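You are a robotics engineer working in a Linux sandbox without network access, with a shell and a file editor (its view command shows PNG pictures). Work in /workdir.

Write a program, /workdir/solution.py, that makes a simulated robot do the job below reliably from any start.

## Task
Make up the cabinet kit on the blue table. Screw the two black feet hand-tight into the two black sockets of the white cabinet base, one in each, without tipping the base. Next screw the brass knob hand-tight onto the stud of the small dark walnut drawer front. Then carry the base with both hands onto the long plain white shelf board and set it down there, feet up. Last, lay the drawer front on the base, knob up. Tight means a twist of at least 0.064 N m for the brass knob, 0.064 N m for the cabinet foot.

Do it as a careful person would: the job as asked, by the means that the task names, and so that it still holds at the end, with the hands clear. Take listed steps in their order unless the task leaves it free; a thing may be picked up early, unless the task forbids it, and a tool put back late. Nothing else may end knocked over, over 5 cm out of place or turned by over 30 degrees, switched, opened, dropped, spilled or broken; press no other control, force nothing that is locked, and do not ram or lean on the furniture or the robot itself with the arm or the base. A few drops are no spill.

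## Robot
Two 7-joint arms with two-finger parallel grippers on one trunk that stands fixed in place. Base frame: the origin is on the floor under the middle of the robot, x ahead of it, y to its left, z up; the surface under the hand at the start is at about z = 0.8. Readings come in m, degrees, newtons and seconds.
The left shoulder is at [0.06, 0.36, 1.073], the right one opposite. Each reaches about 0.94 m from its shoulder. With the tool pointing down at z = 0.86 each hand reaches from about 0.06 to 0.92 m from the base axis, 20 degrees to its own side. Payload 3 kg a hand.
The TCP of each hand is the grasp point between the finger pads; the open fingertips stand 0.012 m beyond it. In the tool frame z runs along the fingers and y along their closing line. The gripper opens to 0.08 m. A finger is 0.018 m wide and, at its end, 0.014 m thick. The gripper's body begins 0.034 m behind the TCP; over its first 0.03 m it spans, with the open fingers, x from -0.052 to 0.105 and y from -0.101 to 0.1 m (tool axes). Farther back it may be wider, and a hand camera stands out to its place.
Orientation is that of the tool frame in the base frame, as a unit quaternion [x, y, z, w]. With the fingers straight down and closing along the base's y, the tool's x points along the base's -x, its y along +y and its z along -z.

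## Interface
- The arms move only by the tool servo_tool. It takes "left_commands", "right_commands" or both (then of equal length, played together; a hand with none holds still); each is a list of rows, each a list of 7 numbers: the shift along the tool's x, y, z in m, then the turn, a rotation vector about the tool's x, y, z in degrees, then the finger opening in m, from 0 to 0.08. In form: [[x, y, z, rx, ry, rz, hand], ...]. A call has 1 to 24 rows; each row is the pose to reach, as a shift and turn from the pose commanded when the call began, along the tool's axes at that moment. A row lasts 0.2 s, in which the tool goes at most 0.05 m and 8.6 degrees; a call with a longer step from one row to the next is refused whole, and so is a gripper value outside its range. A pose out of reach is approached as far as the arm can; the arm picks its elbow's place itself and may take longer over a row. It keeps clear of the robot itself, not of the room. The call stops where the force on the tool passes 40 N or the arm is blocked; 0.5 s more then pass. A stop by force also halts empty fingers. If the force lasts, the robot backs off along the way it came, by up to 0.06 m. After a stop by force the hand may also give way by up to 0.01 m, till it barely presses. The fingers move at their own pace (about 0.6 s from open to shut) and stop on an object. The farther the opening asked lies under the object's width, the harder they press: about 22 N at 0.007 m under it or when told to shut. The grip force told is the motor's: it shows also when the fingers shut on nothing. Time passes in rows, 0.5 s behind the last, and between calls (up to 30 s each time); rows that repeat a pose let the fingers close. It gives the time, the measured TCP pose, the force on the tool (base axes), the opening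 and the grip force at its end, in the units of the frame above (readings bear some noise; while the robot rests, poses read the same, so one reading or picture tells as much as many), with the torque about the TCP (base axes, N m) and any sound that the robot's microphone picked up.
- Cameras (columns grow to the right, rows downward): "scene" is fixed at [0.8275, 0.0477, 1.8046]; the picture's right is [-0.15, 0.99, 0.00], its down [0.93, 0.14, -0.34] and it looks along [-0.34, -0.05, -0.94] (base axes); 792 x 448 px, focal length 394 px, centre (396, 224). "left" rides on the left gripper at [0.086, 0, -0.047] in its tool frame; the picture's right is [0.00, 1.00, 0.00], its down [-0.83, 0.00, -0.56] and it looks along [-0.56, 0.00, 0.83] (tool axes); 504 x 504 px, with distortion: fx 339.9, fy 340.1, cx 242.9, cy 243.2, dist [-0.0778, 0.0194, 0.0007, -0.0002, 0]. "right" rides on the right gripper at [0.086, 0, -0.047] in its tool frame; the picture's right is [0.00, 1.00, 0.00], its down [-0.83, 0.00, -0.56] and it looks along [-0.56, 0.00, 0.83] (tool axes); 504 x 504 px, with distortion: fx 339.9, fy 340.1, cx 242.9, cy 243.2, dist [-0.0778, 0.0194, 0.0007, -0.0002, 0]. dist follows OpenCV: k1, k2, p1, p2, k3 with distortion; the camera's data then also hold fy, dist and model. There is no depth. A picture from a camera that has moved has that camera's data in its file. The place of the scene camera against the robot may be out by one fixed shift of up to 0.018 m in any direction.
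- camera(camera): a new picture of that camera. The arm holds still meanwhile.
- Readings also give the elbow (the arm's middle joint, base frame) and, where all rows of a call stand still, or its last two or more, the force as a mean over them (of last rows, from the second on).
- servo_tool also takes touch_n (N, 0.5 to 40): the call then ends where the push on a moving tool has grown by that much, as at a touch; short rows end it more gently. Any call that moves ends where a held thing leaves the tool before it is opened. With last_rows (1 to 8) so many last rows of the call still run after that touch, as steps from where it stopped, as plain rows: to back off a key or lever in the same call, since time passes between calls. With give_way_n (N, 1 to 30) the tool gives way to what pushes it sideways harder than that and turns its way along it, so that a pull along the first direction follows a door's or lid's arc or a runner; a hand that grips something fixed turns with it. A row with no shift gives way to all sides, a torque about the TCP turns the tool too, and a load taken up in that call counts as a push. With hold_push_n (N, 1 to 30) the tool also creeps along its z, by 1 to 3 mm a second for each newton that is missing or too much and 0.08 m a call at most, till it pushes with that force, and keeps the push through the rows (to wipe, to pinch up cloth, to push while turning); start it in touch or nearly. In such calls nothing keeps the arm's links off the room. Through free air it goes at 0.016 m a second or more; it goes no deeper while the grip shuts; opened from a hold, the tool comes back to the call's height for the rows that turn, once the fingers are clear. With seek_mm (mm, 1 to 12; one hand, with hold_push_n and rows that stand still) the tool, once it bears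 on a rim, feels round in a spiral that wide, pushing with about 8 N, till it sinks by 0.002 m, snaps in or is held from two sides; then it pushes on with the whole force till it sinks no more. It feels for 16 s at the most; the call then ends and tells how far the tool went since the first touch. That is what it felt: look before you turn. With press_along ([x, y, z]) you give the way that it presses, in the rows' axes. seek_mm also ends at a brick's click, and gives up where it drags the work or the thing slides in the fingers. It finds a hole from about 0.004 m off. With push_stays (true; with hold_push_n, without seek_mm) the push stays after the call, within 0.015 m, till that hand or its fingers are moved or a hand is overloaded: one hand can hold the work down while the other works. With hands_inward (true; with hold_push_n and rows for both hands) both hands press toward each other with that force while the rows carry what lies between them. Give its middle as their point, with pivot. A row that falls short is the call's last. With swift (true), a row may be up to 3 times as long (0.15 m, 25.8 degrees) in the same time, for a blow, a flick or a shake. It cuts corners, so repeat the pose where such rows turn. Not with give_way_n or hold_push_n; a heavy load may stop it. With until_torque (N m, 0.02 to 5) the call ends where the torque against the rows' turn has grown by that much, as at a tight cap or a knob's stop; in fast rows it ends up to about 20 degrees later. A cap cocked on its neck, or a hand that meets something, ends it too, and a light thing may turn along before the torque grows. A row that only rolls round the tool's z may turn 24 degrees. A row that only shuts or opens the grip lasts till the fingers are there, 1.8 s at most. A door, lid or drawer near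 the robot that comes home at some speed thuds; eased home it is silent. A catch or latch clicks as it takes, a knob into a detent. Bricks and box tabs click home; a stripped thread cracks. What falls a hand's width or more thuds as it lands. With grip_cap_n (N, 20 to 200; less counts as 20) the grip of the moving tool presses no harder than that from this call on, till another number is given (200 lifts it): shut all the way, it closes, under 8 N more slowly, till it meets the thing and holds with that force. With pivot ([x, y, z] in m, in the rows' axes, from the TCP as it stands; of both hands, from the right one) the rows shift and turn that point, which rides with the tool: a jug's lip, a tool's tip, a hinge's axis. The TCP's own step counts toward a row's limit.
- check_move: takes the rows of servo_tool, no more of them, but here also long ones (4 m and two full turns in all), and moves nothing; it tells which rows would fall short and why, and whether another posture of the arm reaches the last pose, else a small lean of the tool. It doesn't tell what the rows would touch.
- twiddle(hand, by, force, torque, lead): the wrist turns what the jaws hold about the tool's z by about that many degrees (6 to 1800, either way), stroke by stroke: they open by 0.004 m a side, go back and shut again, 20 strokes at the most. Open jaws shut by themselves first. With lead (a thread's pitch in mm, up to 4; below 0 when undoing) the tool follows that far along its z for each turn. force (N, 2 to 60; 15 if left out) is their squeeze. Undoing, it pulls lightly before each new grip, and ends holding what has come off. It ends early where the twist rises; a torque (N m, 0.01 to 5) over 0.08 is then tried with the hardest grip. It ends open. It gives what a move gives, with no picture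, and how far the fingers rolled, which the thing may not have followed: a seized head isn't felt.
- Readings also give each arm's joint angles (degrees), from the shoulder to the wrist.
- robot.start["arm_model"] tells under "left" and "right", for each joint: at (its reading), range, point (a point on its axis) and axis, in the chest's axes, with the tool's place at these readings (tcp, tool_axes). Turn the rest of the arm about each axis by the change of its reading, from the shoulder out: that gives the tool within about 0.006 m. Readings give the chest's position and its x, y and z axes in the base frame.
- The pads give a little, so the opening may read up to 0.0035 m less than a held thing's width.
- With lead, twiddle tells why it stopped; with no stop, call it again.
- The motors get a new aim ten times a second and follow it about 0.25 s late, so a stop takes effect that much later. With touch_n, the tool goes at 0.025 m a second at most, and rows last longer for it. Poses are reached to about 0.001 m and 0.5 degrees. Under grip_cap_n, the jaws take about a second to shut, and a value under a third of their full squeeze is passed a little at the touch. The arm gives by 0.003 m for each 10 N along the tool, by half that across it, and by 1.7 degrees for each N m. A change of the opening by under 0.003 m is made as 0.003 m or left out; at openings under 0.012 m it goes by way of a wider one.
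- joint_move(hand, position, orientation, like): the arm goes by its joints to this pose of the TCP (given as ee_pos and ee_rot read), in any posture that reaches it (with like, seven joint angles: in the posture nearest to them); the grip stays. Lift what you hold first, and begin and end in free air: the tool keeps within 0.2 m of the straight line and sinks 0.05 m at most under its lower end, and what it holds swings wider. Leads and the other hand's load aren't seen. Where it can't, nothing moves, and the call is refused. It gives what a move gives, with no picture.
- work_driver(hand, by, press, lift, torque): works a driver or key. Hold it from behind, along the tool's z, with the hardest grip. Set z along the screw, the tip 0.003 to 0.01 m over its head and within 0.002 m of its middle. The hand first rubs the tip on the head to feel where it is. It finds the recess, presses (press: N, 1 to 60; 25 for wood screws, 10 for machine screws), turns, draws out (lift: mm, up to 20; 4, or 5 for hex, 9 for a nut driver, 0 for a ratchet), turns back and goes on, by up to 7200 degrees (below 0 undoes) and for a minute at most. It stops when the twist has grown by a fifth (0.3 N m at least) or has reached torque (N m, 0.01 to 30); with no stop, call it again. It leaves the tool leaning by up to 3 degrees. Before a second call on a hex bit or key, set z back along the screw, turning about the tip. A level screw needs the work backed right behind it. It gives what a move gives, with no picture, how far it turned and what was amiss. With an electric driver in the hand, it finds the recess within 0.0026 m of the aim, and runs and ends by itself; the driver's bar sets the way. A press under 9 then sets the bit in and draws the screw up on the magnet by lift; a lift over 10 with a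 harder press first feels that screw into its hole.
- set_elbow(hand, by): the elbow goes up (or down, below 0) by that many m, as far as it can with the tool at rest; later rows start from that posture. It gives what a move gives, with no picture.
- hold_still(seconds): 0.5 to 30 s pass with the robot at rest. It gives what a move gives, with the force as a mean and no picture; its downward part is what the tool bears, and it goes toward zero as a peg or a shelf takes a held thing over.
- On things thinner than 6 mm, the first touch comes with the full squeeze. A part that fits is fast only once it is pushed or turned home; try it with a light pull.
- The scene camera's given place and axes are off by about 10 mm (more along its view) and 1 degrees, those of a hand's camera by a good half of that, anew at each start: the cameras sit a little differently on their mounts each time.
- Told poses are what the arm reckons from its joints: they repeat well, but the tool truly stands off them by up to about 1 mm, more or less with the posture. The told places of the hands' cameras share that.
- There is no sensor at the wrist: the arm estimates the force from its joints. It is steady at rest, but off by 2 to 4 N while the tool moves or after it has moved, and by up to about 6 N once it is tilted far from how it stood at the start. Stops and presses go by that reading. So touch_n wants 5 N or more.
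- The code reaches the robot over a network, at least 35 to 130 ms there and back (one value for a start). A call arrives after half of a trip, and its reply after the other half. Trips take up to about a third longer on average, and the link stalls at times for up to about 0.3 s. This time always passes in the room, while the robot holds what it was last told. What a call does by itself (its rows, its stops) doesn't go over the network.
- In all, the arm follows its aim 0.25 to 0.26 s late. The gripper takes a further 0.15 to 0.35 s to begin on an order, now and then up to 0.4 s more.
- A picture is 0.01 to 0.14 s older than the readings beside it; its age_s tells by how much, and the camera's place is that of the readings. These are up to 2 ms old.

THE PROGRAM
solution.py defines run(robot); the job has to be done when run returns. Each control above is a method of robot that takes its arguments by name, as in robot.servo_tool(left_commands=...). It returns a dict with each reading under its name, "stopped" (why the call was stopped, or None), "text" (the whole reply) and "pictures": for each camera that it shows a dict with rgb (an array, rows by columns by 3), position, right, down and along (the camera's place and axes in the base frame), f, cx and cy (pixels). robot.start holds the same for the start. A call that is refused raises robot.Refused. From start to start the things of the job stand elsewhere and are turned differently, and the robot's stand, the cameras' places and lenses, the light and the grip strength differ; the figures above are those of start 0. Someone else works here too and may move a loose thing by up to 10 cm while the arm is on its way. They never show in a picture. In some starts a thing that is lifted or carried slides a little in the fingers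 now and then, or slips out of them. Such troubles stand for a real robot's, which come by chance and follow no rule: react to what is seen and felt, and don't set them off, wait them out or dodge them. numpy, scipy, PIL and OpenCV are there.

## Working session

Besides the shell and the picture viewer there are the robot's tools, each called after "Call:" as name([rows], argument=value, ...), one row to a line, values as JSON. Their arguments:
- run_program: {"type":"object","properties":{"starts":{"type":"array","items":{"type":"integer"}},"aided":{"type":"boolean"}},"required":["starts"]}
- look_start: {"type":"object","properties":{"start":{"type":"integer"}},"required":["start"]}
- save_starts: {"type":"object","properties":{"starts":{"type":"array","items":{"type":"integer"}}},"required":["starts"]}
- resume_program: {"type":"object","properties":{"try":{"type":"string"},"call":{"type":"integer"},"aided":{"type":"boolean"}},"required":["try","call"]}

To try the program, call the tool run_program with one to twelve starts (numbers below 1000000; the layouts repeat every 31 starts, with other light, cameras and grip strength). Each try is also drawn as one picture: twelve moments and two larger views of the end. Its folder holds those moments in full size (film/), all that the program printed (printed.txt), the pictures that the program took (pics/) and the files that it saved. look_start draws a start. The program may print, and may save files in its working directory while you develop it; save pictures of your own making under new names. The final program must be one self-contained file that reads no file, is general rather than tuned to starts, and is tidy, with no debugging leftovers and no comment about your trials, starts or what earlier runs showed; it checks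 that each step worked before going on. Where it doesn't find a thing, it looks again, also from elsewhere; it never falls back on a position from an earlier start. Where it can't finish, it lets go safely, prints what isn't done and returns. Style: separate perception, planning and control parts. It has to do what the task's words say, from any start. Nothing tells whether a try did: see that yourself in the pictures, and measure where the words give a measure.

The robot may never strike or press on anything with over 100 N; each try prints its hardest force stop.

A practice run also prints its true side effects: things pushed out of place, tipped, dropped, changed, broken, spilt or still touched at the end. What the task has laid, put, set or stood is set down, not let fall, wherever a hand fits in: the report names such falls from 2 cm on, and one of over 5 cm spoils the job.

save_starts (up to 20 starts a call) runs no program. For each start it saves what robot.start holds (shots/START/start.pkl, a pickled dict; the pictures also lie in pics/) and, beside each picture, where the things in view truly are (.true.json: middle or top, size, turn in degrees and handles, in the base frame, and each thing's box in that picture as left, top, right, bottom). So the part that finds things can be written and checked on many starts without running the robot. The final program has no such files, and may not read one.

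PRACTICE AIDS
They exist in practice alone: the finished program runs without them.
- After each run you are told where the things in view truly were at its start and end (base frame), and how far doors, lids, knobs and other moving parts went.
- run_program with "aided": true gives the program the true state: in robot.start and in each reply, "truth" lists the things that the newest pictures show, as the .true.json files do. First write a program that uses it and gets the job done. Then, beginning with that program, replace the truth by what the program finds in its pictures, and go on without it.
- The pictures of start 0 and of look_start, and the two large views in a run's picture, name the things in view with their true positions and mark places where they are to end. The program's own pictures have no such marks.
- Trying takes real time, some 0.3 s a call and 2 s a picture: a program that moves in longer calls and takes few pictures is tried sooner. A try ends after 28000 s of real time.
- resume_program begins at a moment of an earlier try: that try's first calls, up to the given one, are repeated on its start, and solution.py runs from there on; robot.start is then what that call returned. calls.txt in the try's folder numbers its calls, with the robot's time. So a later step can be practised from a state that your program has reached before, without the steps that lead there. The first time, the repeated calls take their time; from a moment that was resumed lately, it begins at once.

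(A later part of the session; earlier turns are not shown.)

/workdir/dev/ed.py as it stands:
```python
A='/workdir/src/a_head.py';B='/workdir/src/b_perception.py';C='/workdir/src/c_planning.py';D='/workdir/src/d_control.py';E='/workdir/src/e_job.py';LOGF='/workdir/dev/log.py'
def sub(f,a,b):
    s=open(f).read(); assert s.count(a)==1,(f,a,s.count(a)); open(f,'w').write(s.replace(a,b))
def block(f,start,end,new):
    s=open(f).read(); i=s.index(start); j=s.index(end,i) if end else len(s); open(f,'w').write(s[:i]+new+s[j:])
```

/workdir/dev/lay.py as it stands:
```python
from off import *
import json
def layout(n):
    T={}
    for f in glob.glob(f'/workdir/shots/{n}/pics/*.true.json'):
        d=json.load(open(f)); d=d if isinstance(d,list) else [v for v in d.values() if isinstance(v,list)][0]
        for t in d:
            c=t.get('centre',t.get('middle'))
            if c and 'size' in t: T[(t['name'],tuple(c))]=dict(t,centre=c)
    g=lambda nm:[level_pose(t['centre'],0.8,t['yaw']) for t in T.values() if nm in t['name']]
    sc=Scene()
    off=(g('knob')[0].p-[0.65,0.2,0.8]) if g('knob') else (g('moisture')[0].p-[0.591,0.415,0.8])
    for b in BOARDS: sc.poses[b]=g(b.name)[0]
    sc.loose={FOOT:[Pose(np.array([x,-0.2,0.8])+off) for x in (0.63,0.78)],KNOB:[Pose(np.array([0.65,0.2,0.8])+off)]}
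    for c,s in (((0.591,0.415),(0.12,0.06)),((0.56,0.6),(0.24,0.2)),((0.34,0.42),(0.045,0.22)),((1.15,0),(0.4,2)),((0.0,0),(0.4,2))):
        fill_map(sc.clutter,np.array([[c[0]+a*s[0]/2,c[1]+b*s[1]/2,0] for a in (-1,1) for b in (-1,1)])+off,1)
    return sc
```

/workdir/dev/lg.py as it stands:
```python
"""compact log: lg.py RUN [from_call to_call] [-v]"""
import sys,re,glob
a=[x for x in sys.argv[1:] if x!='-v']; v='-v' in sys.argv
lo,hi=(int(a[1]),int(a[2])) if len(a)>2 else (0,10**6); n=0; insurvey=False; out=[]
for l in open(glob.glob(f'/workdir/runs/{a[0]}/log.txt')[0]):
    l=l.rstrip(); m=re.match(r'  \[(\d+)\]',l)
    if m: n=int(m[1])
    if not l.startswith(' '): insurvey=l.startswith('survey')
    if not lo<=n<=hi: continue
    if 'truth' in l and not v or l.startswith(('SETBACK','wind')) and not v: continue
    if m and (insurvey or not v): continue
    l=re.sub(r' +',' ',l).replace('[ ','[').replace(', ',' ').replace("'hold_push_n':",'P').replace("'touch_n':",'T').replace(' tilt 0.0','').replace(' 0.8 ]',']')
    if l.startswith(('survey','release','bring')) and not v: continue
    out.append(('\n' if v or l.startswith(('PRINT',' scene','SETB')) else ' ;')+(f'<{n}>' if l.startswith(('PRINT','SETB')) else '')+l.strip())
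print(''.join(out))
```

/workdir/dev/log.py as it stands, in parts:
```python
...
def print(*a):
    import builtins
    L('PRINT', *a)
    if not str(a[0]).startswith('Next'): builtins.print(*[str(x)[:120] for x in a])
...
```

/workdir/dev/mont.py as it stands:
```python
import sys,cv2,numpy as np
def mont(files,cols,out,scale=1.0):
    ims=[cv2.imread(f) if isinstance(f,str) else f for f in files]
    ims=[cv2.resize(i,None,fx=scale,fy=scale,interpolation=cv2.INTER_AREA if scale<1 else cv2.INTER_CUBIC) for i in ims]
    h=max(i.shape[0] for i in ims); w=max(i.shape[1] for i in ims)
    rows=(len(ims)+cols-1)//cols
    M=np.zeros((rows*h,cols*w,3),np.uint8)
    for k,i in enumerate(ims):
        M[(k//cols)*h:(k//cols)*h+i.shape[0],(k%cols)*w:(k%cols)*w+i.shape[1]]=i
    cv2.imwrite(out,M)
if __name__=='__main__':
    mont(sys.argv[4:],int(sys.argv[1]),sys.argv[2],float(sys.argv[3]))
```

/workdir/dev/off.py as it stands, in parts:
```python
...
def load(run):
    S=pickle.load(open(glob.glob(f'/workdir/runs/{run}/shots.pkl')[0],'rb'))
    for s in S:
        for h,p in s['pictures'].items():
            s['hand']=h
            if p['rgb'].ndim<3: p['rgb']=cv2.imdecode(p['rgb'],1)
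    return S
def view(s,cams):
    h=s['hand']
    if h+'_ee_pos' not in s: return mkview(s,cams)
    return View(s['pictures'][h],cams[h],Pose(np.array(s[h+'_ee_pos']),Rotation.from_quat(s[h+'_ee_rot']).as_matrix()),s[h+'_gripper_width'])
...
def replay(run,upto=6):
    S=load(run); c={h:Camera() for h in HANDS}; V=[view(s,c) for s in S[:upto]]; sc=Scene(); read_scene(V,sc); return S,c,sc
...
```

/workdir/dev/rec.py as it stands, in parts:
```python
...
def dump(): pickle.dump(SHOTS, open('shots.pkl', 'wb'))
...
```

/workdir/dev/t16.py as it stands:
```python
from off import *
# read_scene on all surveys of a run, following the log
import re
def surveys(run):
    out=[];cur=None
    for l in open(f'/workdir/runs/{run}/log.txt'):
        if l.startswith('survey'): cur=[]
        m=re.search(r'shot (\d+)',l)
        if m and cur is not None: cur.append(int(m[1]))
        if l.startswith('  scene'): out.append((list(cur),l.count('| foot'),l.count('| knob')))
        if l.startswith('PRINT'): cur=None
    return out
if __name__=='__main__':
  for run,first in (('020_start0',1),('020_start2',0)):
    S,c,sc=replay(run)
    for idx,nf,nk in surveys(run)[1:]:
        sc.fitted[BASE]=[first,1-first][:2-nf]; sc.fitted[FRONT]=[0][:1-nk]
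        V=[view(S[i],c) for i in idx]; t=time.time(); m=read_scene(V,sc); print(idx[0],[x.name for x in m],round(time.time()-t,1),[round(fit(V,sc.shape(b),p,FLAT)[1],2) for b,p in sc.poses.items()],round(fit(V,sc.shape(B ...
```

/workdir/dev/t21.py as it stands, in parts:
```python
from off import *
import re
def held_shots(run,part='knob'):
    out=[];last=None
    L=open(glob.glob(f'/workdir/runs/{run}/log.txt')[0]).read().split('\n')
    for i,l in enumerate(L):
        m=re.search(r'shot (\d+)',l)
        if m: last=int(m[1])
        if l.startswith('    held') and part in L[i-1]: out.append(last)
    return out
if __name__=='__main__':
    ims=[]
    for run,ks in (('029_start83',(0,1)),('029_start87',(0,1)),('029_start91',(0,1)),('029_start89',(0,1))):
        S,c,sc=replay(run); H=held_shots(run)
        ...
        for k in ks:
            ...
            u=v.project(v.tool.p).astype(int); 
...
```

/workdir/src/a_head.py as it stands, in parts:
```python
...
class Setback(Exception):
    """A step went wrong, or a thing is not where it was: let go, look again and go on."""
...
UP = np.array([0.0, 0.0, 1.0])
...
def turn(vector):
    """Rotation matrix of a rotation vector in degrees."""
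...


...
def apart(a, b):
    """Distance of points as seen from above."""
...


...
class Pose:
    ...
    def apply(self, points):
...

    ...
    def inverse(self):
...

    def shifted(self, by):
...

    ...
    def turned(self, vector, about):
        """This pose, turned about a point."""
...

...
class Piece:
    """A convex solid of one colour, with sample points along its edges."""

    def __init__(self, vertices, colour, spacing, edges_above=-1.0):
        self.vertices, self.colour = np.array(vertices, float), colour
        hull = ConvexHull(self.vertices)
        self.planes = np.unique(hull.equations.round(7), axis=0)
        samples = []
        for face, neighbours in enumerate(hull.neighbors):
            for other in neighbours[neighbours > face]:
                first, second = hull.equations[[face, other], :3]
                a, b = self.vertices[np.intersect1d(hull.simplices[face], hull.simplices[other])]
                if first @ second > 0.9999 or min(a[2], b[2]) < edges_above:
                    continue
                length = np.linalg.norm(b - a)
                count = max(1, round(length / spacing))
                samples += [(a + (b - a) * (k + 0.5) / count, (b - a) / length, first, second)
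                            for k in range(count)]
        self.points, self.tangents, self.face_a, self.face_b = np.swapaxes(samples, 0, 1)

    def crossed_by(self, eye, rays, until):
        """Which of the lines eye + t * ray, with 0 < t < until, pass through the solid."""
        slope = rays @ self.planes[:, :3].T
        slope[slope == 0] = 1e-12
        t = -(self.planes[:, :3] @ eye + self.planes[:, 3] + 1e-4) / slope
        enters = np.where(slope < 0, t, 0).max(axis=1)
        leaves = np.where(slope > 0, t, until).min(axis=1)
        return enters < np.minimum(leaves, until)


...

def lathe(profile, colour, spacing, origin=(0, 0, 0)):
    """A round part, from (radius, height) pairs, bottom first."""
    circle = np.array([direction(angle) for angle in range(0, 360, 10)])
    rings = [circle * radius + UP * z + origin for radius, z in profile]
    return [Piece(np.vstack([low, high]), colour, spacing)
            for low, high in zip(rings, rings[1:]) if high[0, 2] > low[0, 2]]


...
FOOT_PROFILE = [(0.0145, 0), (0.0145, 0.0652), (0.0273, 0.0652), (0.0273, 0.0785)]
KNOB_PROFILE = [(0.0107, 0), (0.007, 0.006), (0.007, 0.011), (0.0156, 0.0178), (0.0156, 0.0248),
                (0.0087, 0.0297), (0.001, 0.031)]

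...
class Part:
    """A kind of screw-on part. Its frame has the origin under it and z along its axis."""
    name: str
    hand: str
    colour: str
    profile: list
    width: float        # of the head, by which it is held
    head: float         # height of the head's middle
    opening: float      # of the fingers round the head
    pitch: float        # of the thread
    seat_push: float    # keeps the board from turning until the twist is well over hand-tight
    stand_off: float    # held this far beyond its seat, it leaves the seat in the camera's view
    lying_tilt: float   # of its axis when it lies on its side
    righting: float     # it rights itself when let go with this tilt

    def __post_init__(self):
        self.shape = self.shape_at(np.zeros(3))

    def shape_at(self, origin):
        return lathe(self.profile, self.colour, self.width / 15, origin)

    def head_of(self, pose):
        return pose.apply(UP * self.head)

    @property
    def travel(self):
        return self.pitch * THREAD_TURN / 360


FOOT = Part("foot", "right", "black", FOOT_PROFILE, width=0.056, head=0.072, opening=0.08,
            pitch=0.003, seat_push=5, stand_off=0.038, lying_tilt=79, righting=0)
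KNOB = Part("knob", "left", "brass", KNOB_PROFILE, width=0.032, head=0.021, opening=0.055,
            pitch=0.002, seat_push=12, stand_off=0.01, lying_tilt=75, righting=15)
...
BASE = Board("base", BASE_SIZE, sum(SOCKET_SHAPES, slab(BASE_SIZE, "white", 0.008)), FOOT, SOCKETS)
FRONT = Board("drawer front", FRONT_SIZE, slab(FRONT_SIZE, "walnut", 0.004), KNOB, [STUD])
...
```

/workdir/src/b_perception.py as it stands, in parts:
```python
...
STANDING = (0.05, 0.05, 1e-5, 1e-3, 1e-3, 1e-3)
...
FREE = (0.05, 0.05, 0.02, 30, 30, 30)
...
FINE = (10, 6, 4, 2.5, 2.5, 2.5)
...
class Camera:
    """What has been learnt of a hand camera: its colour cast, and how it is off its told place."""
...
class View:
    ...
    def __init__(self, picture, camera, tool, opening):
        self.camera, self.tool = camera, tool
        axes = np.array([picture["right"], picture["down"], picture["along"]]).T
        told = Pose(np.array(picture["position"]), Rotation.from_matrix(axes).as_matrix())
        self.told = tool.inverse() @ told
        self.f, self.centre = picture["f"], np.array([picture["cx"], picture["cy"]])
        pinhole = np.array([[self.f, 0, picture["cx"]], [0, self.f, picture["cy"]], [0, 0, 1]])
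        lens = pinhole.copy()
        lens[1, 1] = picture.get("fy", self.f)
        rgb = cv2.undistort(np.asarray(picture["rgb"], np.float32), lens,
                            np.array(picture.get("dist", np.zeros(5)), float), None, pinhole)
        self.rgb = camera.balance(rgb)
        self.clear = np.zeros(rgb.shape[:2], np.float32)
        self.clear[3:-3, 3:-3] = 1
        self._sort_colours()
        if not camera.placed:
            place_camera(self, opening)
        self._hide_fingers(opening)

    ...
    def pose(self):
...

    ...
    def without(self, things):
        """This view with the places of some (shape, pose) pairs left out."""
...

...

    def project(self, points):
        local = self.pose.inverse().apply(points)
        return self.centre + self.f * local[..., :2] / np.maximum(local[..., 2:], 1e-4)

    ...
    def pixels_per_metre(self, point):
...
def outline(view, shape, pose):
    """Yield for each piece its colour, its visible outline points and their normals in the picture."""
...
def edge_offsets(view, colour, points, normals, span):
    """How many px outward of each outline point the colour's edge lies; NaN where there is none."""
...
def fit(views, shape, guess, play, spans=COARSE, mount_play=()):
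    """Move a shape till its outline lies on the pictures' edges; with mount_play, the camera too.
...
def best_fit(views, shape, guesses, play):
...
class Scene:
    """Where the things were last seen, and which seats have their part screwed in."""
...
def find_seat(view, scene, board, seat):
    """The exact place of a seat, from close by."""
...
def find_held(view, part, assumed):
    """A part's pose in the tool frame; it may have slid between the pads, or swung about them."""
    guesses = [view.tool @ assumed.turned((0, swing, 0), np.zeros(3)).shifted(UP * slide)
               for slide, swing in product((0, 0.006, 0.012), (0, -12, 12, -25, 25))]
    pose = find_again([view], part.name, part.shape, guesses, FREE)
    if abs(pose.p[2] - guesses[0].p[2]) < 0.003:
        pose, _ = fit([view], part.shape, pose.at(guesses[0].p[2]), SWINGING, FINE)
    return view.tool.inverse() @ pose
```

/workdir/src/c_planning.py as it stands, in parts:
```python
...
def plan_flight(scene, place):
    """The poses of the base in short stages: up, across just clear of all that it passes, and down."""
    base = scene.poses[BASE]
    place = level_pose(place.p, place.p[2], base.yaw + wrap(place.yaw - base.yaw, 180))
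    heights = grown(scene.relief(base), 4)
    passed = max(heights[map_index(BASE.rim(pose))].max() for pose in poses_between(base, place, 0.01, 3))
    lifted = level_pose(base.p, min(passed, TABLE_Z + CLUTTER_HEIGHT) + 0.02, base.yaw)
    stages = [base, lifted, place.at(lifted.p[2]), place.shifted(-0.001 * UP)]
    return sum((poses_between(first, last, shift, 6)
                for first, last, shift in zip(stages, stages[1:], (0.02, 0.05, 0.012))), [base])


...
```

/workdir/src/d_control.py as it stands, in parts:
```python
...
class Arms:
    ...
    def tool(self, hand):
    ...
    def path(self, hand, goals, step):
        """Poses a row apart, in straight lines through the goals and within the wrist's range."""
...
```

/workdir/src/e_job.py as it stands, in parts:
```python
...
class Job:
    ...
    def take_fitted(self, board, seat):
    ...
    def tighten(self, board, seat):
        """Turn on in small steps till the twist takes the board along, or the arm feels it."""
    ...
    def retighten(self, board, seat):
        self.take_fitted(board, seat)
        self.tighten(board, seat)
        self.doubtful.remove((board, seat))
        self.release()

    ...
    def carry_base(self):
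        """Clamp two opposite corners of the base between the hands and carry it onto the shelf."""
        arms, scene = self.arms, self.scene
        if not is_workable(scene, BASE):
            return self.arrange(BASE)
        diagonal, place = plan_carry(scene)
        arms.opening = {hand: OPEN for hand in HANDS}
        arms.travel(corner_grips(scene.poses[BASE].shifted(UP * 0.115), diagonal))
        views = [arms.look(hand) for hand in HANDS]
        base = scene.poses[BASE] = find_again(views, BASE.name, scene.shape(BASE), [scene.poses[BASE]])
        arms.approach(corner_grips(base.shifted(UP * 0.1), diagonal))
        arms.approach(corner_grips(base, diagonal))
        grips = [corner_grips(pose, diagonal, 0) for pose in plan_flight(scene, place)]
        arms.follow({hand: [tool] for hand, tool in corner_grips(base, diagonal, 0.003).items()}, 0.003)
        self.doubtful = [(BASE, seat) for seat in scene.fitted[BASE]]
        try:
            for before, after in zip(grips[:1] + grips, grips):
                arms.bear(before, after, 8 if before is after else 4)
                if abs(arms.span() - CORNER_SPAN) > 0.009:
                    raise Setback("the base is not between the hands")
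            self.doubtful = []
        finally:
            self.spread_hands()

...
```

```bash
cd /workdir/dev && sed -i "s#    cv2.imwrite('/tmp/k.png'.*#    mont(ims,2,'/tmp/k.png')#" t21.py && python3 t21.py
```

```text
029_start83 [ 6.2118 -0.6207  2.0774] [-0.0483 -0.3573  0.3275] [0.8567 0.8746 0.8817]
029_start87 [-3.7611  2.4355  7.7399] [-0.1185 -0.491   0.0929] [0.9128 0.9507 0.9202]
029_start91 [-4.5675 -1.8768  5.6516] [-0.0706 -0.0553  0.1326] [1.1186 1.0847 1.0441]
029_start89 [ 1.6111  1.0337 -8.0117] [ 0.2104 -0.4367 -0.5983] [0.9465 0.9522 0.9389]
```

View /tmp/k.png

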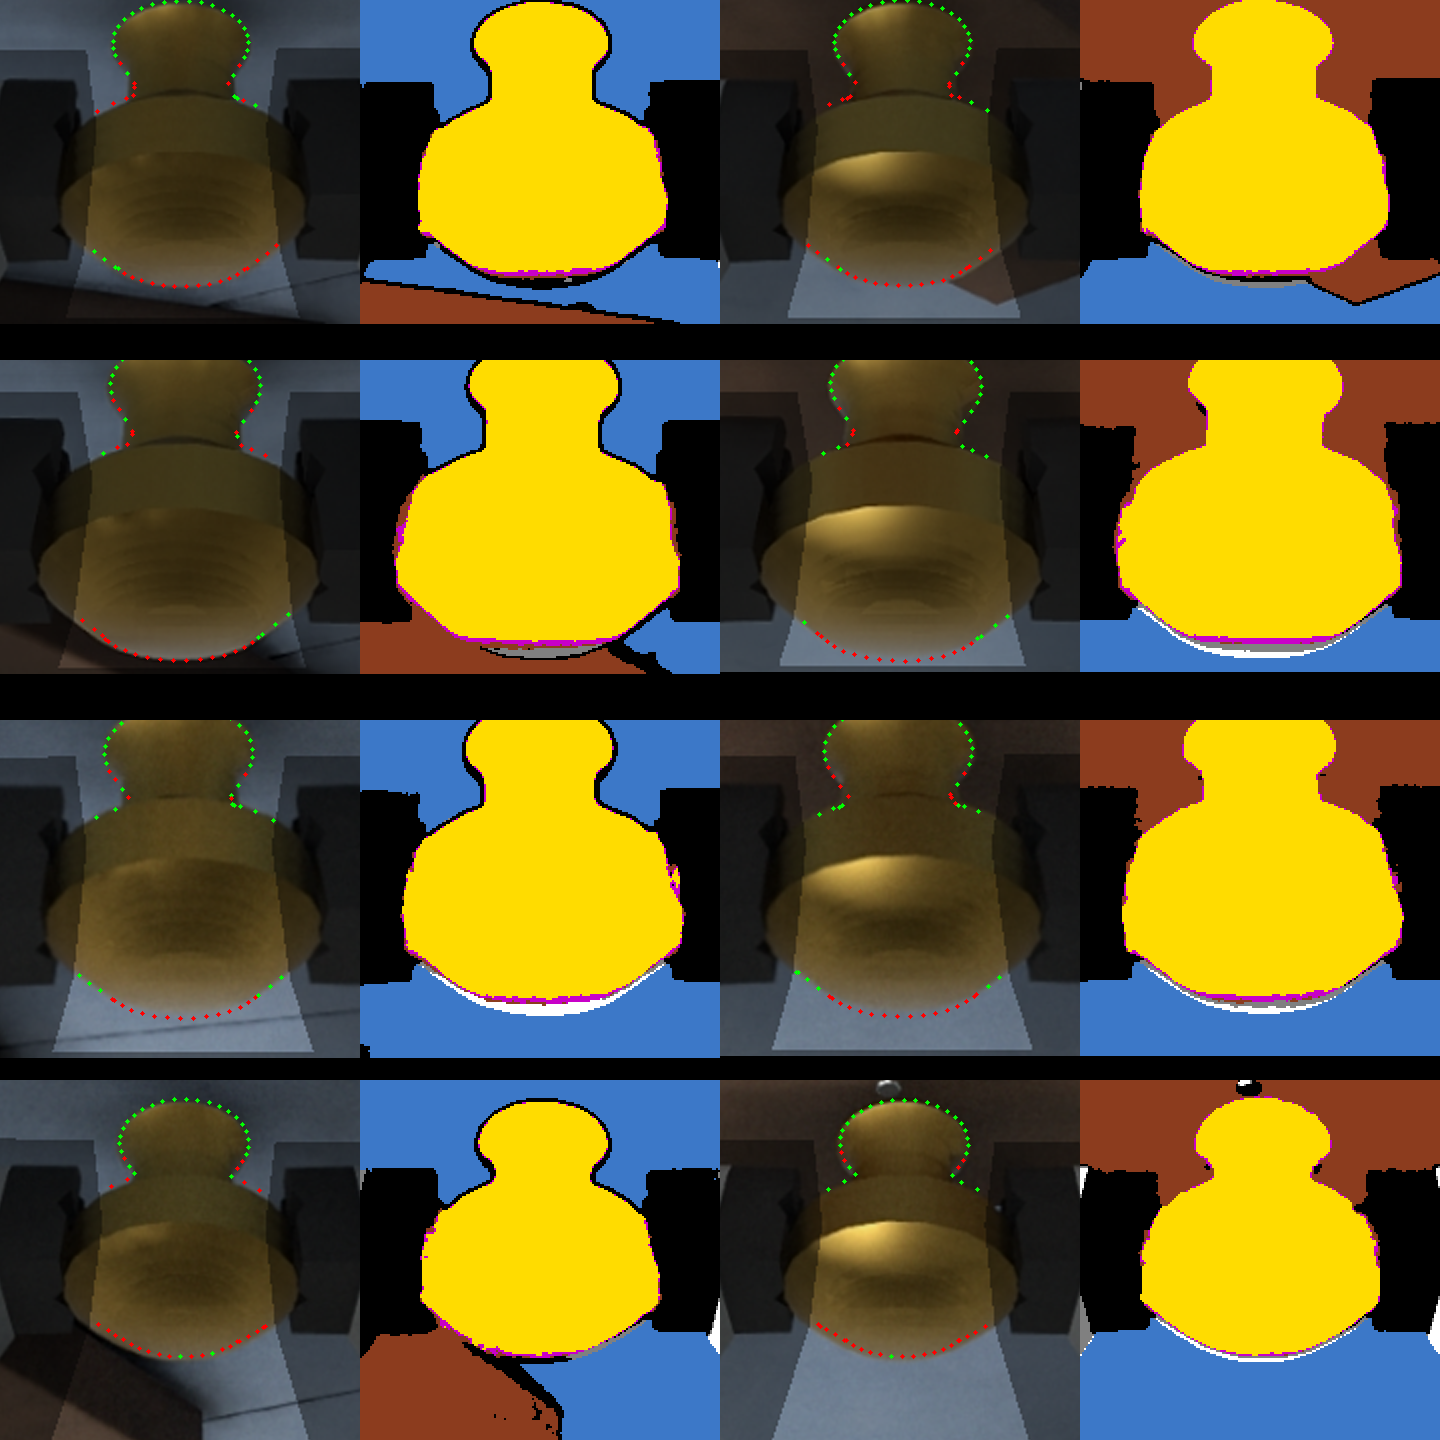

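```bash
cd /workdir/dev && nproc && ls -d ../runs/02[1-9]* | wc -l && cat > t22.py <<'E'
from t21 import *
from multiprocessing import Pool
import os
def grab(d):
    run=os.path.basename(d)
    if not os.path.exists(d+'/shots.pkl'): return []
    out=[]
    try: S,c,sc=replay(run)
    except Exception as e: return []
    for part in ('knob','foot'):
        for n,k in enumerate(held_shots(run,part)):
            cam=c[S[k]['hand']]
            out.append((run,part,n,k,S[k],(cam.gains,cam.mount.p,cam.mount.R)))
    return out
if __name__=='__main__':
    with Pool(4) as p: R=sum(p.map(grab,sorted(glob.glob('/workdir/runs/02[1-9]*'))),[])
    pickle.dump(R,open('/tmp/held.pkl','wb')); print(len(R),sum(r[1]=='knob' for r in R))
E
time OMP_NUM_THREADS=1 python3 t22.py
```

```text
2
38
167 72
real	2m38.906s
user	4m55.985s
sys	0m12.287s
```

```bash
cd /workdir/dev && cat > t23.py <<'E'
from off import *
R=pickle.load(open('/tmp/held.pkl','rb'))
def mk(r):
    cam=Camera(); cam.gains=r[5][0]; cam.mount=Pose(r[5][1],r[5][2]); cam.placed=cam.aimed=True
    return view(r[4],{r[4]['hand']:cam})
def unmasked(v):
    v=copy(v); v.clear=np.zeros_like(v.clear); v.clear[3:-3,3:-3]=1; return v
K=[(r,mk(r)) for r in R if r[1]=='knob']
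def nominal(v,part=KNOB): return v.tool@Pose(UP*part.head,turn((0,180,0)))
if __name__=='__main__':
    # mean edge offset (mm) by height on the knob, at the nominal height
    rows=[]
    for r,v in K:
        v=unmasked(v); pose,s=fit([v],KNOB.shape,nominal(v),STANDING,FINE)
        if s<0.45: continue
        for c,P,N in outline(v,KNOB.shape,pose):
            o=edge_offsets(v,c,P,N,8); l=pose.inverse().apply(P); t=v.tool.inverse().apply(P)
            for a,b,e,p in zip(l,t,o,P): rows.append((round(a[2]*1000),abs(b[1])>abs(b[0]),e/v.pixels_per_metre(p)*1000))
    rows=np.array(rows)
    for z in sorted(set(rows[:,0])):
        for side in (0,1):
            e=rows[(rows[:,0]==z)&(rows[:,1]==side),2]
            if len(e)>30: print(z,'side' if side else 'front/back',len(e),round(np.isfinite(e).mean(),2),np.nanpercentile(e,[10,50,90]).round(2))
E
python3 t23.py
```

```text
0.0 front/back 542 1.0 [-0.    0.11  0.25]
0.0 side 856 0.97 [-0.18  0.11  0.32]
1.0 side 126 0.84 [-1.27 -0.87 -0.36]
3.0 side 124 0.94 [-0.71 -0.38 -0.02]
5.0 side 78 0.76 [0.55 0.84 1.06]
7.0 side 90 1.0 [0.47 0.7  0.89]
16.0 front/back 62 0.81 [-0.26 -0.13  0.  ]
17.0 front/back 72 0.94 [-0.21 -0.07 -0.01]
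18.0 front/back 428 0.95 [-0.15 -0.04  0.03]
18.0 side 961 0.93 [-0.24 -0.02  0.12]
19.0 side 126 0.37 [-0.48  0.26  0.87]
21.0 side 126 0.4 [-1.    0.44  0.76]
24.0 side 126 1.0 [-0.22 -0.07  0.14]
25.0 side 1276 0.99 [-0.11  0.16  0.51]
27.0 side 124 0.99 [-0.08  0.2   0.5 ]
28.0 side 118 0.98 [-0.12  0.14  0.45]
29.0 side 115 0.6 [-0.19  0.09  0.46]
30.0 front/back 1140 0.11 [-1.58 -0.31  0.28]
30.0 side 392 0.27 [-0.36 -0.01  0.38]
```

```bash
cd /workdir/dev && cat > t24.py <<'E'
from t23 import *
def trimmed(shape,z):
    out=[]
    for p in shape:
        p=copy(p); k=p.points[:,2]<z
        p.points,p.tangents,p.face_a,p.face_b=p.points[k],p.tangents[k],p.face_a[k],p.face_b[k]; out.append(p)
    return out
P2=[(0.0108,0),(0.0078,0.003),(0.0078,0.011),(0.0156,0.0178),(0.0157,0.0248),(0.0089,0.0297),(0.001,0.031)]
S2=lathe(P2,'brass',0.032/15)
for name,shape,un in (('old',KNOB.shape,0),('unmask',KNOB.shape,1),('new unmask',S2,1),('new unmask trim',trimmed(S2,0.0285),1)):
    out=[]
    for r,v in K:
        v=unmasked(v) if un else v; a=v.tool.inverse()@nominal(v)
        G=[v.tool@a.turned((0,sw,0),np.zeros(3)).shifted(UP*sl) for sl,sw in product((0,0.012),(0,-25,25))]
        pose,s=best_fit([v],shape,G,FREE); h=v.tool.inverse()@pose
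        out.append([*(h.p-a.p)*1000,180-h.tilt,s])
    out=np.array(out); ok=(abs(out[:,2])<2)&(out[:,3]<3)
    print(name,ok.sum(),'mean',out[ok].mean(0).round(2),'sd',out[ok].std(0).round(2),'min score',out[:,4].min().round(2))
    if 'new' in name: print(*[f'{r[0]}/{r[2]} {o.round(1)}' for (r,v),o,k in zip(K,out,ok) if not k],sep='\n')
E
time python3 t24.py
```

```text
old 40 mean [ 0.2   0.   -0.42  0.72  0.67] sd [0.81 0.35 0.7  0.45 0.08] min score 0.45
unmask 66 mean [ 0.32  0.06 -0.53  0.57  0.7 ] sd [0.55 0.33 0.54 0.29 0.06] min score 0.61
new unmask 66 mean [-0.11  0.07 -0.27  0.48  0.72] sd [0.56 0.33 0.52 0.27 0.06] min score 0.63
023_start44/0 [ 1.9  0.1 11.7  1.   0.9]
023_start44/1 [ 0.9 -0.1 12.4  0.8  0.9]
023_start44/2 [ 2.4  0.2 11.7  0.7  0.9]
029_start83/19 [0.3 0.1 2.7 0.4 0.7]
029_start85/1 [ 1.6 -0.3 10.9  0.8  0.9]
029_start85/2 [ 1.3 -0.2 11.   0.5  0.9]
new unmask trim 66 mean [-0.06  0.06 -0.32  0.47  0.9 ] sd [0.56 0.33 0.53 0.27 0.03] min score 0.84
023_start44/0 [ 2.   0.1 11.6  1.   0.9]
023_start44/1 [ 0.9 -0.  12.4  0.9  0.9]
023_start44/2 [ 2.7  0.2 11.5  1.1  0.9]
029_start83/19 [0.4 0.1 2.7 0.5 0.9]
029_start85/1 [ 1.8 -0.3 10.7  0.8  0.9]
029_start85/2 [ 1.6 -0.1 10.8  0.5  0.9]
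real	0m42.783s
user	0m41.307s
sys	0m1.291s
```

```bash
cd /workdir/dev && cat > p1.py <<'E'
from ed import *
sub(A,'''    """A convex solid of one colour, with sample points along its edges."""

    def __init__(self, vertices, colour, spacing, edges_above=-1.0):''','''    """A convex solid of one colour, with sample points along its edges in a range of heights."""

    def __init__(self, vertices, colour, spacing, lowest=-1.0, highest=1.0):''')
sub(A,'''                if first @ second > 0.9999 or min(a[2], b[2]) < edges_above:''','''                if first @ second > 0.9999 or not lowest < min(a[2], b[2]) < highest:''')
sub(A,'''        self.points, self.tangents, self.face_a, self.face_b = np.swapaxes(samples, 0, 1)''','''        self.points, self.tangents, self.face_a, self.face_b = np.reshape(samples, (-1, 4, 3)).swapaxes(0, 1)''')
sub(A,'''def lathe(profile, colour, spacing, origin=(0, 0, 0)):''','''def lathe(profile, colour, spacing, origin, highest=1.0):''')
sub(A,'''    return [Piece(np.vstack([low, high]), colour, spacing)
''','''    return [Piece(np.vstack([low, high]), colour, spacing, highest=origin[2] + highest)
''')
sub(A,'''KNOB_PROFILE = [(0.0107, 0), (0.007, 0.006), (0.007, 0.011), (0.0156, 0.0178), (0.0156, 0.0248),
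                (0.0087, 0.0297), (0.001, 0.031)]''','''KNOB_PROFILE = [(0.0108, 0), (0.0078, 0.003), (0.0078, 0.011), (0.0156, 0.0178), (0.0157, 0.0248),
                (0.0089, 0.0297), (0.001, 0.031)]''')
sub(A,'''    profile: list
''','''    profile: list
    glare: float        # above this height its outline mirrors the room
''')
sub(A,'''self.width / 15, origin)''','''self.width / 15, origin, self.glare)''')
sub(A,'''FOOT_PROFILE, width=0.056,''','''FOOT_PROFILE, glare=np.inf, width=0.056,''')
sub(A,'''KNOB_PROFILE, width=0.032,''','''KNOB_PROFILE, glare=0.028, width=0.032,''')
sub(B,'''        self.clear = np.zeros(rgb.shape[:2], np.float32)
        self.clear[3:-3, 3:-3] = 1
''','''        self.frame = np.pad(np.ones_like(rgb[3:-3, 3:-3, 0]), 3)
        self.clear = self.frame.copy()
''')
sub(B,'''    def project(self, points):''','''    def with_fingers(self):
        view = copy(self)
        view.clear = self.frame
        return view

    def project(self, points):''')
sub(B,'''it may have slid between the pads, or swung about them."""
''','''it may have slid between the pads, or swung about them."""
    if part.colour != "black":
        view = view.with_fingers()
''')
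E
cp -r ../src /tmp/src_029 && python3 p1.py && cat > t25.py <<'E'
from t23 import *
out=[]
for r,v in K:
    a=v.tool.inverse()@nominal(v); h=find_held(v,KNOB,a); p=v.tool@h
    ts=[t for t in r[4]['truth'] if 'knob' in t['name']]
    out.append([*(h.p-a.p)*1000,180-h.tilt,*((v.tool.R.T@(p.p-[*ts[0]['centre'][:2],p.p[2]]))[:2]*1000 if ts else (np.nan,np.nan))])
out=np.array(out); ok=abs(out[:,2])<2
print(ok.sum(),np.nanmean(out[ok],0).round(2),np.nanstd(out[ok],0).round(2),np.nanmax(abs(out[ok]),0).round(2),np.isfinite(out[:,4]).sum()); print(out[~ok].round(1))
E
python3 t25.py; cat t17.py
```

```text
from off import *
import re
from multiprocessing import Pool
def one(run):
    S,c,sc=replay(run); out=[]; last=None
    for l in open(f'/workdir/runs/{run}/log.txt'):
        if m:=re.search(r'shot (\d+)',l): i=int(m[1])
        if m:=re.search(r'\| base \[.*?\] (\S+)',l): yaw=float(m[1])
        if l.startswith('    seat err'):
            s=S[i]; v=view(s,c); board=BASE if s['hand']=='right' else FRONT; part=board.part
            f=min(tp(s,part.name),key=lambda p:apart(p.p,v.tool.p)); b=tp(s,board.name)[0]
            if board is BASE: b=level_pose(b.p,0.8,yaw)
            k=int(np.argmin([apart(b.apply(q),f.p) for q in board.seats]))
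            fr,_=fit([v],part.shape,f,FREE); p,_=fit([v],part.shape,fr.at(f.p[2]),SWINGING,FINE)
            q=find_seat(v.without([(part.shape,p)]),Scene({board:b}),board,k); R=v.tool.R; mid=UP*part.profile[-1][1]/2
            out.append((part.name,np.hstack([((q-b.apply(board.seats[k]))@R)[:2]*1e3,((p.apply(mid)-f.apply(mid))@R)[:2]*1e3,np.degrees(-p.axis@R)[:2],(fr.p[2]-f.p[2])*1e3])))
    return out
runs=[f.split('/')[-2] for a in sys.argv[1:] for f in sorted(glob.glob(f'/workdir/runs/{a}*/log.txt'))]
R=sum(Pool(4).map(one,runs),[])
for n in ('foot','knob'):
    X=np.array([x for k,x in R if k==n]); print(n,len(X),'seat xy, mid xy, tilt xy, dz\n',X.mean(0).round(2),'\n',X.std(0).round(2))Traceback (most recent call last):
  File "/workdir/dev/t25.py", line 1, in <module>
    from t23 import *
  File "/workdir/dev/t23.py", line 1, in <module>
    from off import *
  File "/workdir/dev/off.py", line 4, in <module>
    for f in sorted(glob.glob('/workdir/src/[a-e]_*.py')): exec(compile(open(f).read(),f,'exec'))
                                                           ~~~~^^^^^^^^^^^^^^^^^^^^^^^^^^^^^^^^^^
  File "/workdir/src/a_head.py", line 246, in <module>
    SHELF = Board("shelf", SHELF_SIZE, slab(SHELF_SIZE, "white", 0.012))
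                                       ~~~~^^^^^^^^^^^^^^^^^^^^^^^^^^^^
  File "/workdir/src/a_head.py", line 149, in slab
    return [Piece(corners, colour, spacing, edges_above=size[2] / 2)]
            ~~~~~^^^^^^^^^^^^^^^^^^^^^^^^^^^^^^^^^^^^^^^^^^^^^^^^^^^
TypeError: Piece.__init__() got an unexpected keyword argument 'edges_above'
```

```bash
cd /workdir/dev && sed -i 's/edges_above=size/lowest=size/' ../src/a_head.py && python3 t25.py; python3 lg.py 029_start88 160 260 | cut -c1-900; python3 lg.py 029_start88 164 177 -v | cut -c1-420
```

```text
67 [-0.33  0.06 -0.01  0.64  0.25  0.09] [0.91 0.33 0.05 0.42 0.91 0.27] [3.1  0.88 0.36 1.94 2.28 0.6 ] 29
[[ 2.1  0.1 11.6  1.1  1.5 -0.1]
 [ 0.9 -0.1 12.4  1.   7.4  1.1]
 [ 2.5  0.2 11.6  0.7  1.4  0.3]
 [ 1.7 -0.2 10.7  0.5  nan  nan]
 [ 1.5 -0.2 10.8  0.5  nan  nan]]

<174>PRINT Setback: stopped in row 4 (left hand): the force on the tool passed its limit at 40 N (the readings are from after the stop); the commanded pose is now the measured one ;let_go
scene [] 8.3 s | shelf [0.4004 -0.0004] 90.1 | base [0.4009 -0.041 0.816 ] -89.8 | drawer front [0.8034 0.2612] 114.3
<184>PRINT Next: tighten a foot of the base. ;retighten base 1 ;take right foot ;again foot 0.59 dz -0.4 ;tighten base 1 ;again base 0.37 dz 0.3 ;turned 34.1 Tz -0.08 ;again base 0.38 dz -0.1 ;turned 3.9 Tz 0.6
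scene [] 8.1 s | shelf [0.4004 -0.0002] 90.1 | base [0.3925 -0.0404 0.816 ] -95.4 | drawer front [0.8034 0.2613] 114.3
<204>PRINT Next: tighten a foot of the base. ;retighten base 0 ;take right foot ;again foot 0.6 dz -0.6 ;tighten base 0 ;again base 0.42 dz 0.5 ;turned -15.7 Tz -0.06 ;again base 0.4 dz 0.4 ;turned 2.4 Tz 0.26 ;AGAIN FAILED base 0.38 [2.6 0.1 0.6]
<213>PRINT Setback: the base is not where it was ;let_go
scene [] 8.2 s | shelf [0.4005 -0.0003] 90.1 | base [0.4134 -0.0444 0.816 ] -108.3 | drawer front [0.8034 0.2613] 114.4
<225>PRINT Next: tighten a foot of the base. ;retighten base 0 ;take right foot ;again foot 0.64 dz -0.7 ;tighten base 0 ;again base 0.44 dz -1.0 ;turned -0.3 Tz 0.11 ;again base 0.54 dz -0.5 ;turned 5.5 Tz 0.44
scene [] 8.5 s | shelf [0.4005 -0.0003] 90.1 | base [0.4234 -0.0467 0.816 ] -113.5 | drawer front [0.8035 0.2612] 114.4
<244>PRINT Next: carry the base onto the shelf. ;carry_base ;again base 0.65 dz -0.1

[164] t 319.0 4 {P 24} l [0.6487 0.1069 0.8529] roll 31/49 lean 1.0 F [-16.1 19.5 -5.2] Tz -0.32 w 0.08 r [0.8062 -0.1454 0.8526] roll 81/77 lean 0.6 F [12.4 -19.3 -5.6] Tz -0.24 w 0.08 span 0.2974
[165] t 320.4 4 {P 24} l [0.6008 0.1028 0.8519] roll 33/52 lean 0.8 F [-13.8 20.2 -4.4] Tz -0.21 w 0.08 r [0.7594 -0.1486 0.8529] roll 81/76 lean 0.8 F [14.8 -20.1 -4.0] Tz -0.12 w 0.08 span 0.2972
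[166] t 321.7 4 {P 24} l [0.5535 0.0994 0.8527] roll 36/54 lean 0.7 F [-14.5 20.6 -3.2] Tz -0.14 w 0.08 r [0.7131 -0.1511 0.852] roll 80/74 lean 0.7 F [14.2 -21.0 -5.3] Tz -0.23 w 0.08 span 0.2970
[167] t 323.2 4 {P 24} l [0.5056 0.0957 0.8537] roll 40/57 lean 0.9 F [-13.1 21.8 -3.1] Tz 0.0 w 0.08 r [0.668 -0.1529 0.8533] roll 80/73 lean 0.7 F [13.1 -20.7 -5.4] Tz -0.01 w 0.08 span 0.2969
[168] t 324.6 4 {P 24} l [0.4575 0.0925 0.8523] roll 43/59 lean 0.8 F [-14.6 20.8 -3.4] Tz 0.17 w 0.08 r [0.6223 -0.1549 0.8523] roll 79/72 lean 0.7 F [14.5 -21.9 -5.1] Tz 0.09 w 0.08 span 0.2973
[169] t 325.9 4 {P 24} l [0.4116 0.0891 0.8529] roll 47/59 lean 0.7 F [-12.8 21.6 -3.9] Tz 0.23 w 0.08 r [0.577 -0.1576 0.853] roll 78/71 lean 0.7 F [13.3 -19.7 -5.2] Tz -0.09 w 0.08 span 0.2970
[170] t 327.5 4 {P 24} l [0.3632 0.0854 0.852] roll 52/59 lean 0.7 F [-13.9 21.7 -3.5] Tz 0.12 w 0.08 r [0.5307 -0.1599 0.8522] roll 77/70 lean 0.4 F [13.2 -19.5 -4.5] Tz 0.15 w 0.08 span 0.2970
[171] t 328.8 4 {P 24} l [0.3156 0.0817 0.8518] roll 58/55 lean 0.8 F [-14.1 21.7 -3.5] Tz 0.24 w 0.08 r [0.4844 -0.1624 0.8532] roll 75/70 lean 0.6 F [13.3 -21.9 -4.1] Tz 0.06 w 0.08 span 0.2968
[172] t 330.2 4 {P 24} l [0.315 0.0817 0.8427] roll 58/60 lean 0.9 F [-13.1 19.6 -3.6] Tz 0.13 w 0.08 r [0.4845 -0.1621 0.8427] roll 75/69 lean 0.5 F [11.9 -19.6 -2.9] Tz 0.21 w 0.08 span 0.2969
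[173] t 332.0 4 {P 24} l [0.3155 0.0816 0.8329] roll 58/67 lean 0.7 F [-2.4 0.8 1.0] Tz 0.0 w 0.0796 r [0.4853 -0.1628 0.8327] roll 75/68 lean 0.5 F [0.6 -0.7 0.6] Tz -0.15 w 0.0796 span 0.2976 stopped in row 4 (left hand): the force on the tool passed its limit at 40 N (the readings are from after the stop); the commanded pose is now the measured one
[174] t 333.6 5 l [0.2996 0.0929 0.8331] roll 59/62 lean 0.7 F [0.3 -0.3 1.6] Tz 0.02 w 0.0796 r [0.5019 -0.1743 0.833] roll 77/70 lean 0.5 F [-2.6 0.9 0.1] Tz -0.08 w 0.0796
<174>SETBACK in carry_base stopped in row 4 (left hand): the force on the tool passed its limit at 40 N (the readings are from after the stop); the commanded pose is now the measured one
<174>PRINT Setback: stopped in row 4 (left hand): the force on the tool passed its limit at 40 N (the readings are from after the stop); the commanded pose is now the measured one
let_go
survey
```

```bash
cd /workdir/dev && cat > t26.py <<'E'
from t23 import *
out=[]
for r,v in K:
    s=r[4]; ks=tp(s,'knob'); fs=tp(s,'drawer front')
    if not ks or not fs or apart(ks[0].p,fs[0].p)>0.015: continue
    a=v.tool.inverse()@nominal(v); h=find_held(v,KNOB,a); p=v.tool@h
    q=find_seat(v.without([(KNOB.shape,p)]),Scene({FRONT:fs[0]}),FRONT,0)
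    e1=(v.tool.R.T@(p.p-ks[0].p))[:2]*1000; e2=(v.tool.R.T@(q-fs[0].p))[:2]*1000
    out.append([*e1,*e2,*(e1-e2)])
out=np.array(out); print(len(out),out.mean(0).round(2),out.std(0).round(2),abs(out).max(0).round(1))
E
python3 t26.py; python3 lg.py 029_start87 10 50 -v | grep -v shot | cut -c1-250
```

```text
24 [ 0.18  0.08  0.34 -0.39 -0.15  0.47] [0.91 0.27 0.77 0.37 0.66 0.33] [2.3 0.6 2.2 1.4 1.7 1.1]

[10] t 23.5 21 l [0.4988 0.3993 1.0794] roll 40/40 lean 0.4 F [-0.3 -0.3 -0.5] Tz -0.06 w 0.08 r [0.6801 -0.2498 0.927] roll 145/136 lean 0.2 F [-1.5 -0.1 0.3] Tz -0.03 w 0.08
again foot 0.97 dz 0.0
[12] t 26.6 12 {T 10} r [0.6797 -0.25 0.8715] roll 145/133 lean 0.3 F [-0.9 -1.1 0.3] Tz 0.19 w 0.08
[13] t 28.5 1 r [0.6799 -0.2494 0.8722] roll 145/133 lean 0.5 F [-1.1 -1.3 -0.5] Tz -0.01 w 0.056
mate base 1
[14] t 29.5 2 r [0.6798 -0.2494 0.8829] roll 145/134 lean 0.5 F [-1.2 -1.3 -1.9] Tz -0.08 w 0.056
again foot 1.0 dz -0.5
held [0.8 0.3 -0. ] tilt 0.6
bring
[16] t 32.1 16 r [0.6621 -0.1889 0.9002] roll 145/133 lean 0.2 F [-1.5 -0.9 -0.8] Tz 0.02 w 0.0 stopped in row 7 (right hand): the held thing left the tool; the commanded pose is now the measured one
<16>SETBACK in bring stopped in row 7 (right hand): the held thing left the tool; the commanded pose is now the measured one
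<16>SETBACK in mate stopped in row 7 (right hand): the held thing left the tool; the commanded pose is now the measured one
<16>SETBACK in fit_part stopped in row 7 (right hand): the held thing left the tool; the commanded pose is now the measured one
<16>PRINT Setback: stopped in row 7 (right hand): the held thing left the tool; the commanded pose is now the measured one
let_go
release
[17] t 33.3 3 r [0.6617 -0.1893 0.9551] roll 145/136 lean 0.3 F [-0.5 0.5 -0.1] Tz -0.08 w 0.0
survey
scene [] 5.4 s | shelf [0.3876 -0.0689] 98.5 | base [0.7504 -0.0502] 0.1 | drawer front [0.789 0.2583] 101.0 | foot [0.8295 -0.2497] tilt 0 like 0.83 | foot [0.6687 -0.2117 0.8136] tilt 64 like 0.84 | knob [0.7003 0.1492] tilt 0 like 0.84
<27>PRINT Next: screw in a foot of the base.
fit_part base
stand_up foot
take right foot
[28] t 58.3 17 l [0.5006 0.4006 1.079] roll 40/38 lean 0.4 F [0.7 -1.3 -1.2] Tz -0.06 w 0.08 r [0.6338 -0.126 0.8925] roll 36/7 lean 29.8 F [-1.4 0.9 -0.2] Tz 0.22 w 0.08
again foot 0.96 dz -0.8
[30] t 61.2 11 {T 10} r [0.6427 -0.1525 0.8466] roll 38/5 lean 30.3 F [-2.2 0.0 1.0] Tz 0.13 w 0.08
[31] t 63.1 1 r [0.6427 -0.1525 0.8466] roll 38/5 lean 30.3 F [-2.3 0.1 1.0] Tz 0.12 w 0.0555
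set_down
bring 0.0
[32] t 65.2 13 r [0.6586 -0.1908 0.8825] roll 42/24 lean 5.8 F [-1.8 -0.7 -0.7] Tz 0.11 w 0.0 stopped in row 7 (right hand): the held thing left the tool; the commanded pose is now the measured one
<32>SETBACK in bring stopped in row 7 (right hand): the held thing left the tool; the commanded pose is now the measured one
<32>SETBACK in set_down stopped in row 7 (right hand): the held thing left the tool; the commanded pose is now the measured one
<32>SETBACK in stand_up stopped in row 7 (right hand): the held thing left the tool; the commanded pose is now the measured one
<32>SETBACK in fit_part stopped in row 7 (right hand): the held thing left the tool; the commanded pose is now the measured one
<32>PRINT Setback: stopped in row 7 (right hand): the held thing left the tool; the commanded pose is now the measured one
let_go
release
[33] t 66.4 3 r [0.6533 -0.1911 0.9367] roll 42/28 lean 5.9 F [-1.1 -1.0 0.9] Tz -0.03 w 0.0
survey
scene [] 5.2 s | shelf [0.3876 -0.0687] 98.5 | base [0.7503 -0.0503] 0.1 | drawer front [0.7886 0.2584] 101.0 | foot [0.8294 -0.2499] tilt 0 like 0.83 | foot [0.666 -0.2641 0.8143] tilt 79 like 0.83 | knob [0.7 0.1493] tilt 0 like 0.83
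<42>PRINT Next: screw in a foot of the base.
fit_part base
stand_up foot
take right foot
[43] t 87.7 17 l [0.4989 0.4004 1.0811] roll 40/36 lean 0.4 F [0.0 -0.5 -0.8] Tz -0.17 w 0.08 r [0.5947 -0.1858 0.878] roll 56/3 lean 40.1 F [-1.3 -1.4 -0.6] Tz 0.18 w 0.0795
again foot 0.93 dz -0.2
[45] t 90.6 11 {T 10} r [0.6183 -0.2122 0.8365] roll 60/1 lean 40.1 F [-1.9 0.0 -0.6] Tz 0.28 w 0.0795
[46] t 92.3 1 r [0.6183 -0.2123 0.8364] roll 60/1 lean 40.1 F [-2.0 0.0 -0.7] Tz 0.27 w 0.055
set_down
bring 0.0
[47] t 96.7 19 r [0.676 -0.2678 0.8871] roll 51/39 lean 38.9 F [-1.2 -1.3 -1.4] Tz -0.1 w 0.055
[48] t 99.3 11 {T 6} r [0.676 -0.2674 0.8728] roll 51/40 lean 38.8 F [-1.1 -2.5 -1.2] Tz 0.14 w 0.055 TOUCH
touch -0.7
release
[49] t 100.5 1 r [0.6763 -0.2683 0.8729] roll 51/40 lean 38.7 F [-1.3 -2.7 -1.0] Tz 0.16 w 0.08
[50] t 101.7 3 r [0.6782 -0.3024 0.9155] roll 54/41 lean 38.7 F [0.1 -1.3 -0.3] Tz -0.07 w 0.08
survey
```

```bash
cd /workdir/dev && cat > p2.py <<'E'
from ed import *
sub(E,'''        self.doubtful = [(BASE, seat) for seat in scene.fitted[BASE]]
        try:''','''        try:''')
sub(E,'''                    raise Setback("the base is not between the hands")
            self.doubtful = []
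''','''                    self.doubtful = [(BASE, seat) for seat in scene.fitted[BASE]]
                    raise Setback("the base is not between the hands")
''')
sub(E,'''        self.take_fitted(board, seat)
        self.tighten(board, seat)
        self.doubtful.remove((board, seat))
''','''        self.take_fitted(board, seat)
        self.doubtful.remove((board, seat))
        self.tighten(board, seat)
''')
sub(C,'''place.shifted(-0.001 * UP)]''','''place.shifted(0.0005 * UP)]''')
E
python3 p2.py; cat t20.py; grep -h -B1 "^  \[.*t .* [0-9]*  l .* r .*w 0.0[78].*$" ../runs/02[39]*/log.txt | grep hold_push | sed -E 's/.*l (\[[^]]*\]).*F (\[[^]]*\]).* r (\[[^]]*\]).*F (\[[^]]*\]).*/\1 \2 \3 \4/' | awk '{print $3,$6,$9,$12}' | tr -d ']' | paste - - - - 
```

```text
from t16 import *
for run,fit_,part in (('028_start52',[1],FOOT),('028_start52',[1],KNOB),('028_start53',[0,1],KNOB)):
    S,c,sc=replay(run); sc.fitted[BASE]=fit_
    idx=surveys(run)[-1][0]; V=[view(S[i],c) for i in idx]; read_scene(V,sc); p=sc.loose[part][0]
    t=time.time(); pl=plan_standing_up(sc,part,p)
    print(run,part.name,p.p,p.tilt,pl and (pl[0],pl[1].p,180-pl[1].tilt,pl[2].p,180-pl[2].tilt,(pl[2]@pl[1].inverse()@p).tilt),time.time()-t)
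from lay import *
rng=np.random.default_rng(0); res=[]
for k in range(60):
    sc=layout(k%31); part=(FOOT,KNOB)[k%2]; old=sc.loose[part].pop(0)
    if part is KNOB: sc.loose[FOOT]=[]; sc.fitted[BASE]=[0,1]; b=sc.poses[BASE]; sc.poses[BASE]=b.turned(UP*90,b.p).shifted([-0.02,-0.01,0])
    goal=sc.poses[BASE if part is FOOT else FRONT].p; R=sc.relief()
    while True:
        q=old.p+(goal-old.p)*rng.uniform(0,1)+np.append(rng.normal(0,0.05,2),0); z=float(sc.support(q))
        p=resting_poses(part,q,z)[rng.integers(1,25)]
        if clears(R,p.apply(vertices_of(part.shape))+UP*0.001): break
    sc.loose[part].append(p); t=time.time(); pl=plan_standing_up(sc,part,p)
    res.append(part.name[0]+(':none'+str(q[:2].round(2)) if not pl else f"{(pl[2]@pl[1].inverse()@p).tilt:.0f}/{180-pl[1].tilt:.0f}+{180-pl[2].tilt:.0f}")+(f"({time.time()-t:.0f}s)" if time.time()-t>3 else ''))
print(*res)
0.8328 -0.5 0.834 -0.6	0.8336 6.0 0.8335 0.4	0.8324 -3.7 0.8337 2.8	0.8329 -0.1 0.8342 1.3
0.833 -1.4 0.8335 -4.2	0.8329 1.0 0.8327 0.6	0.8335 3.2 0.8339 2.3	0.8321 -4.0 0.8326 -1.3
0.8327 -4.6 0.8323 -3.6	0.8325 -4.5 0.8324 -3.4		
```

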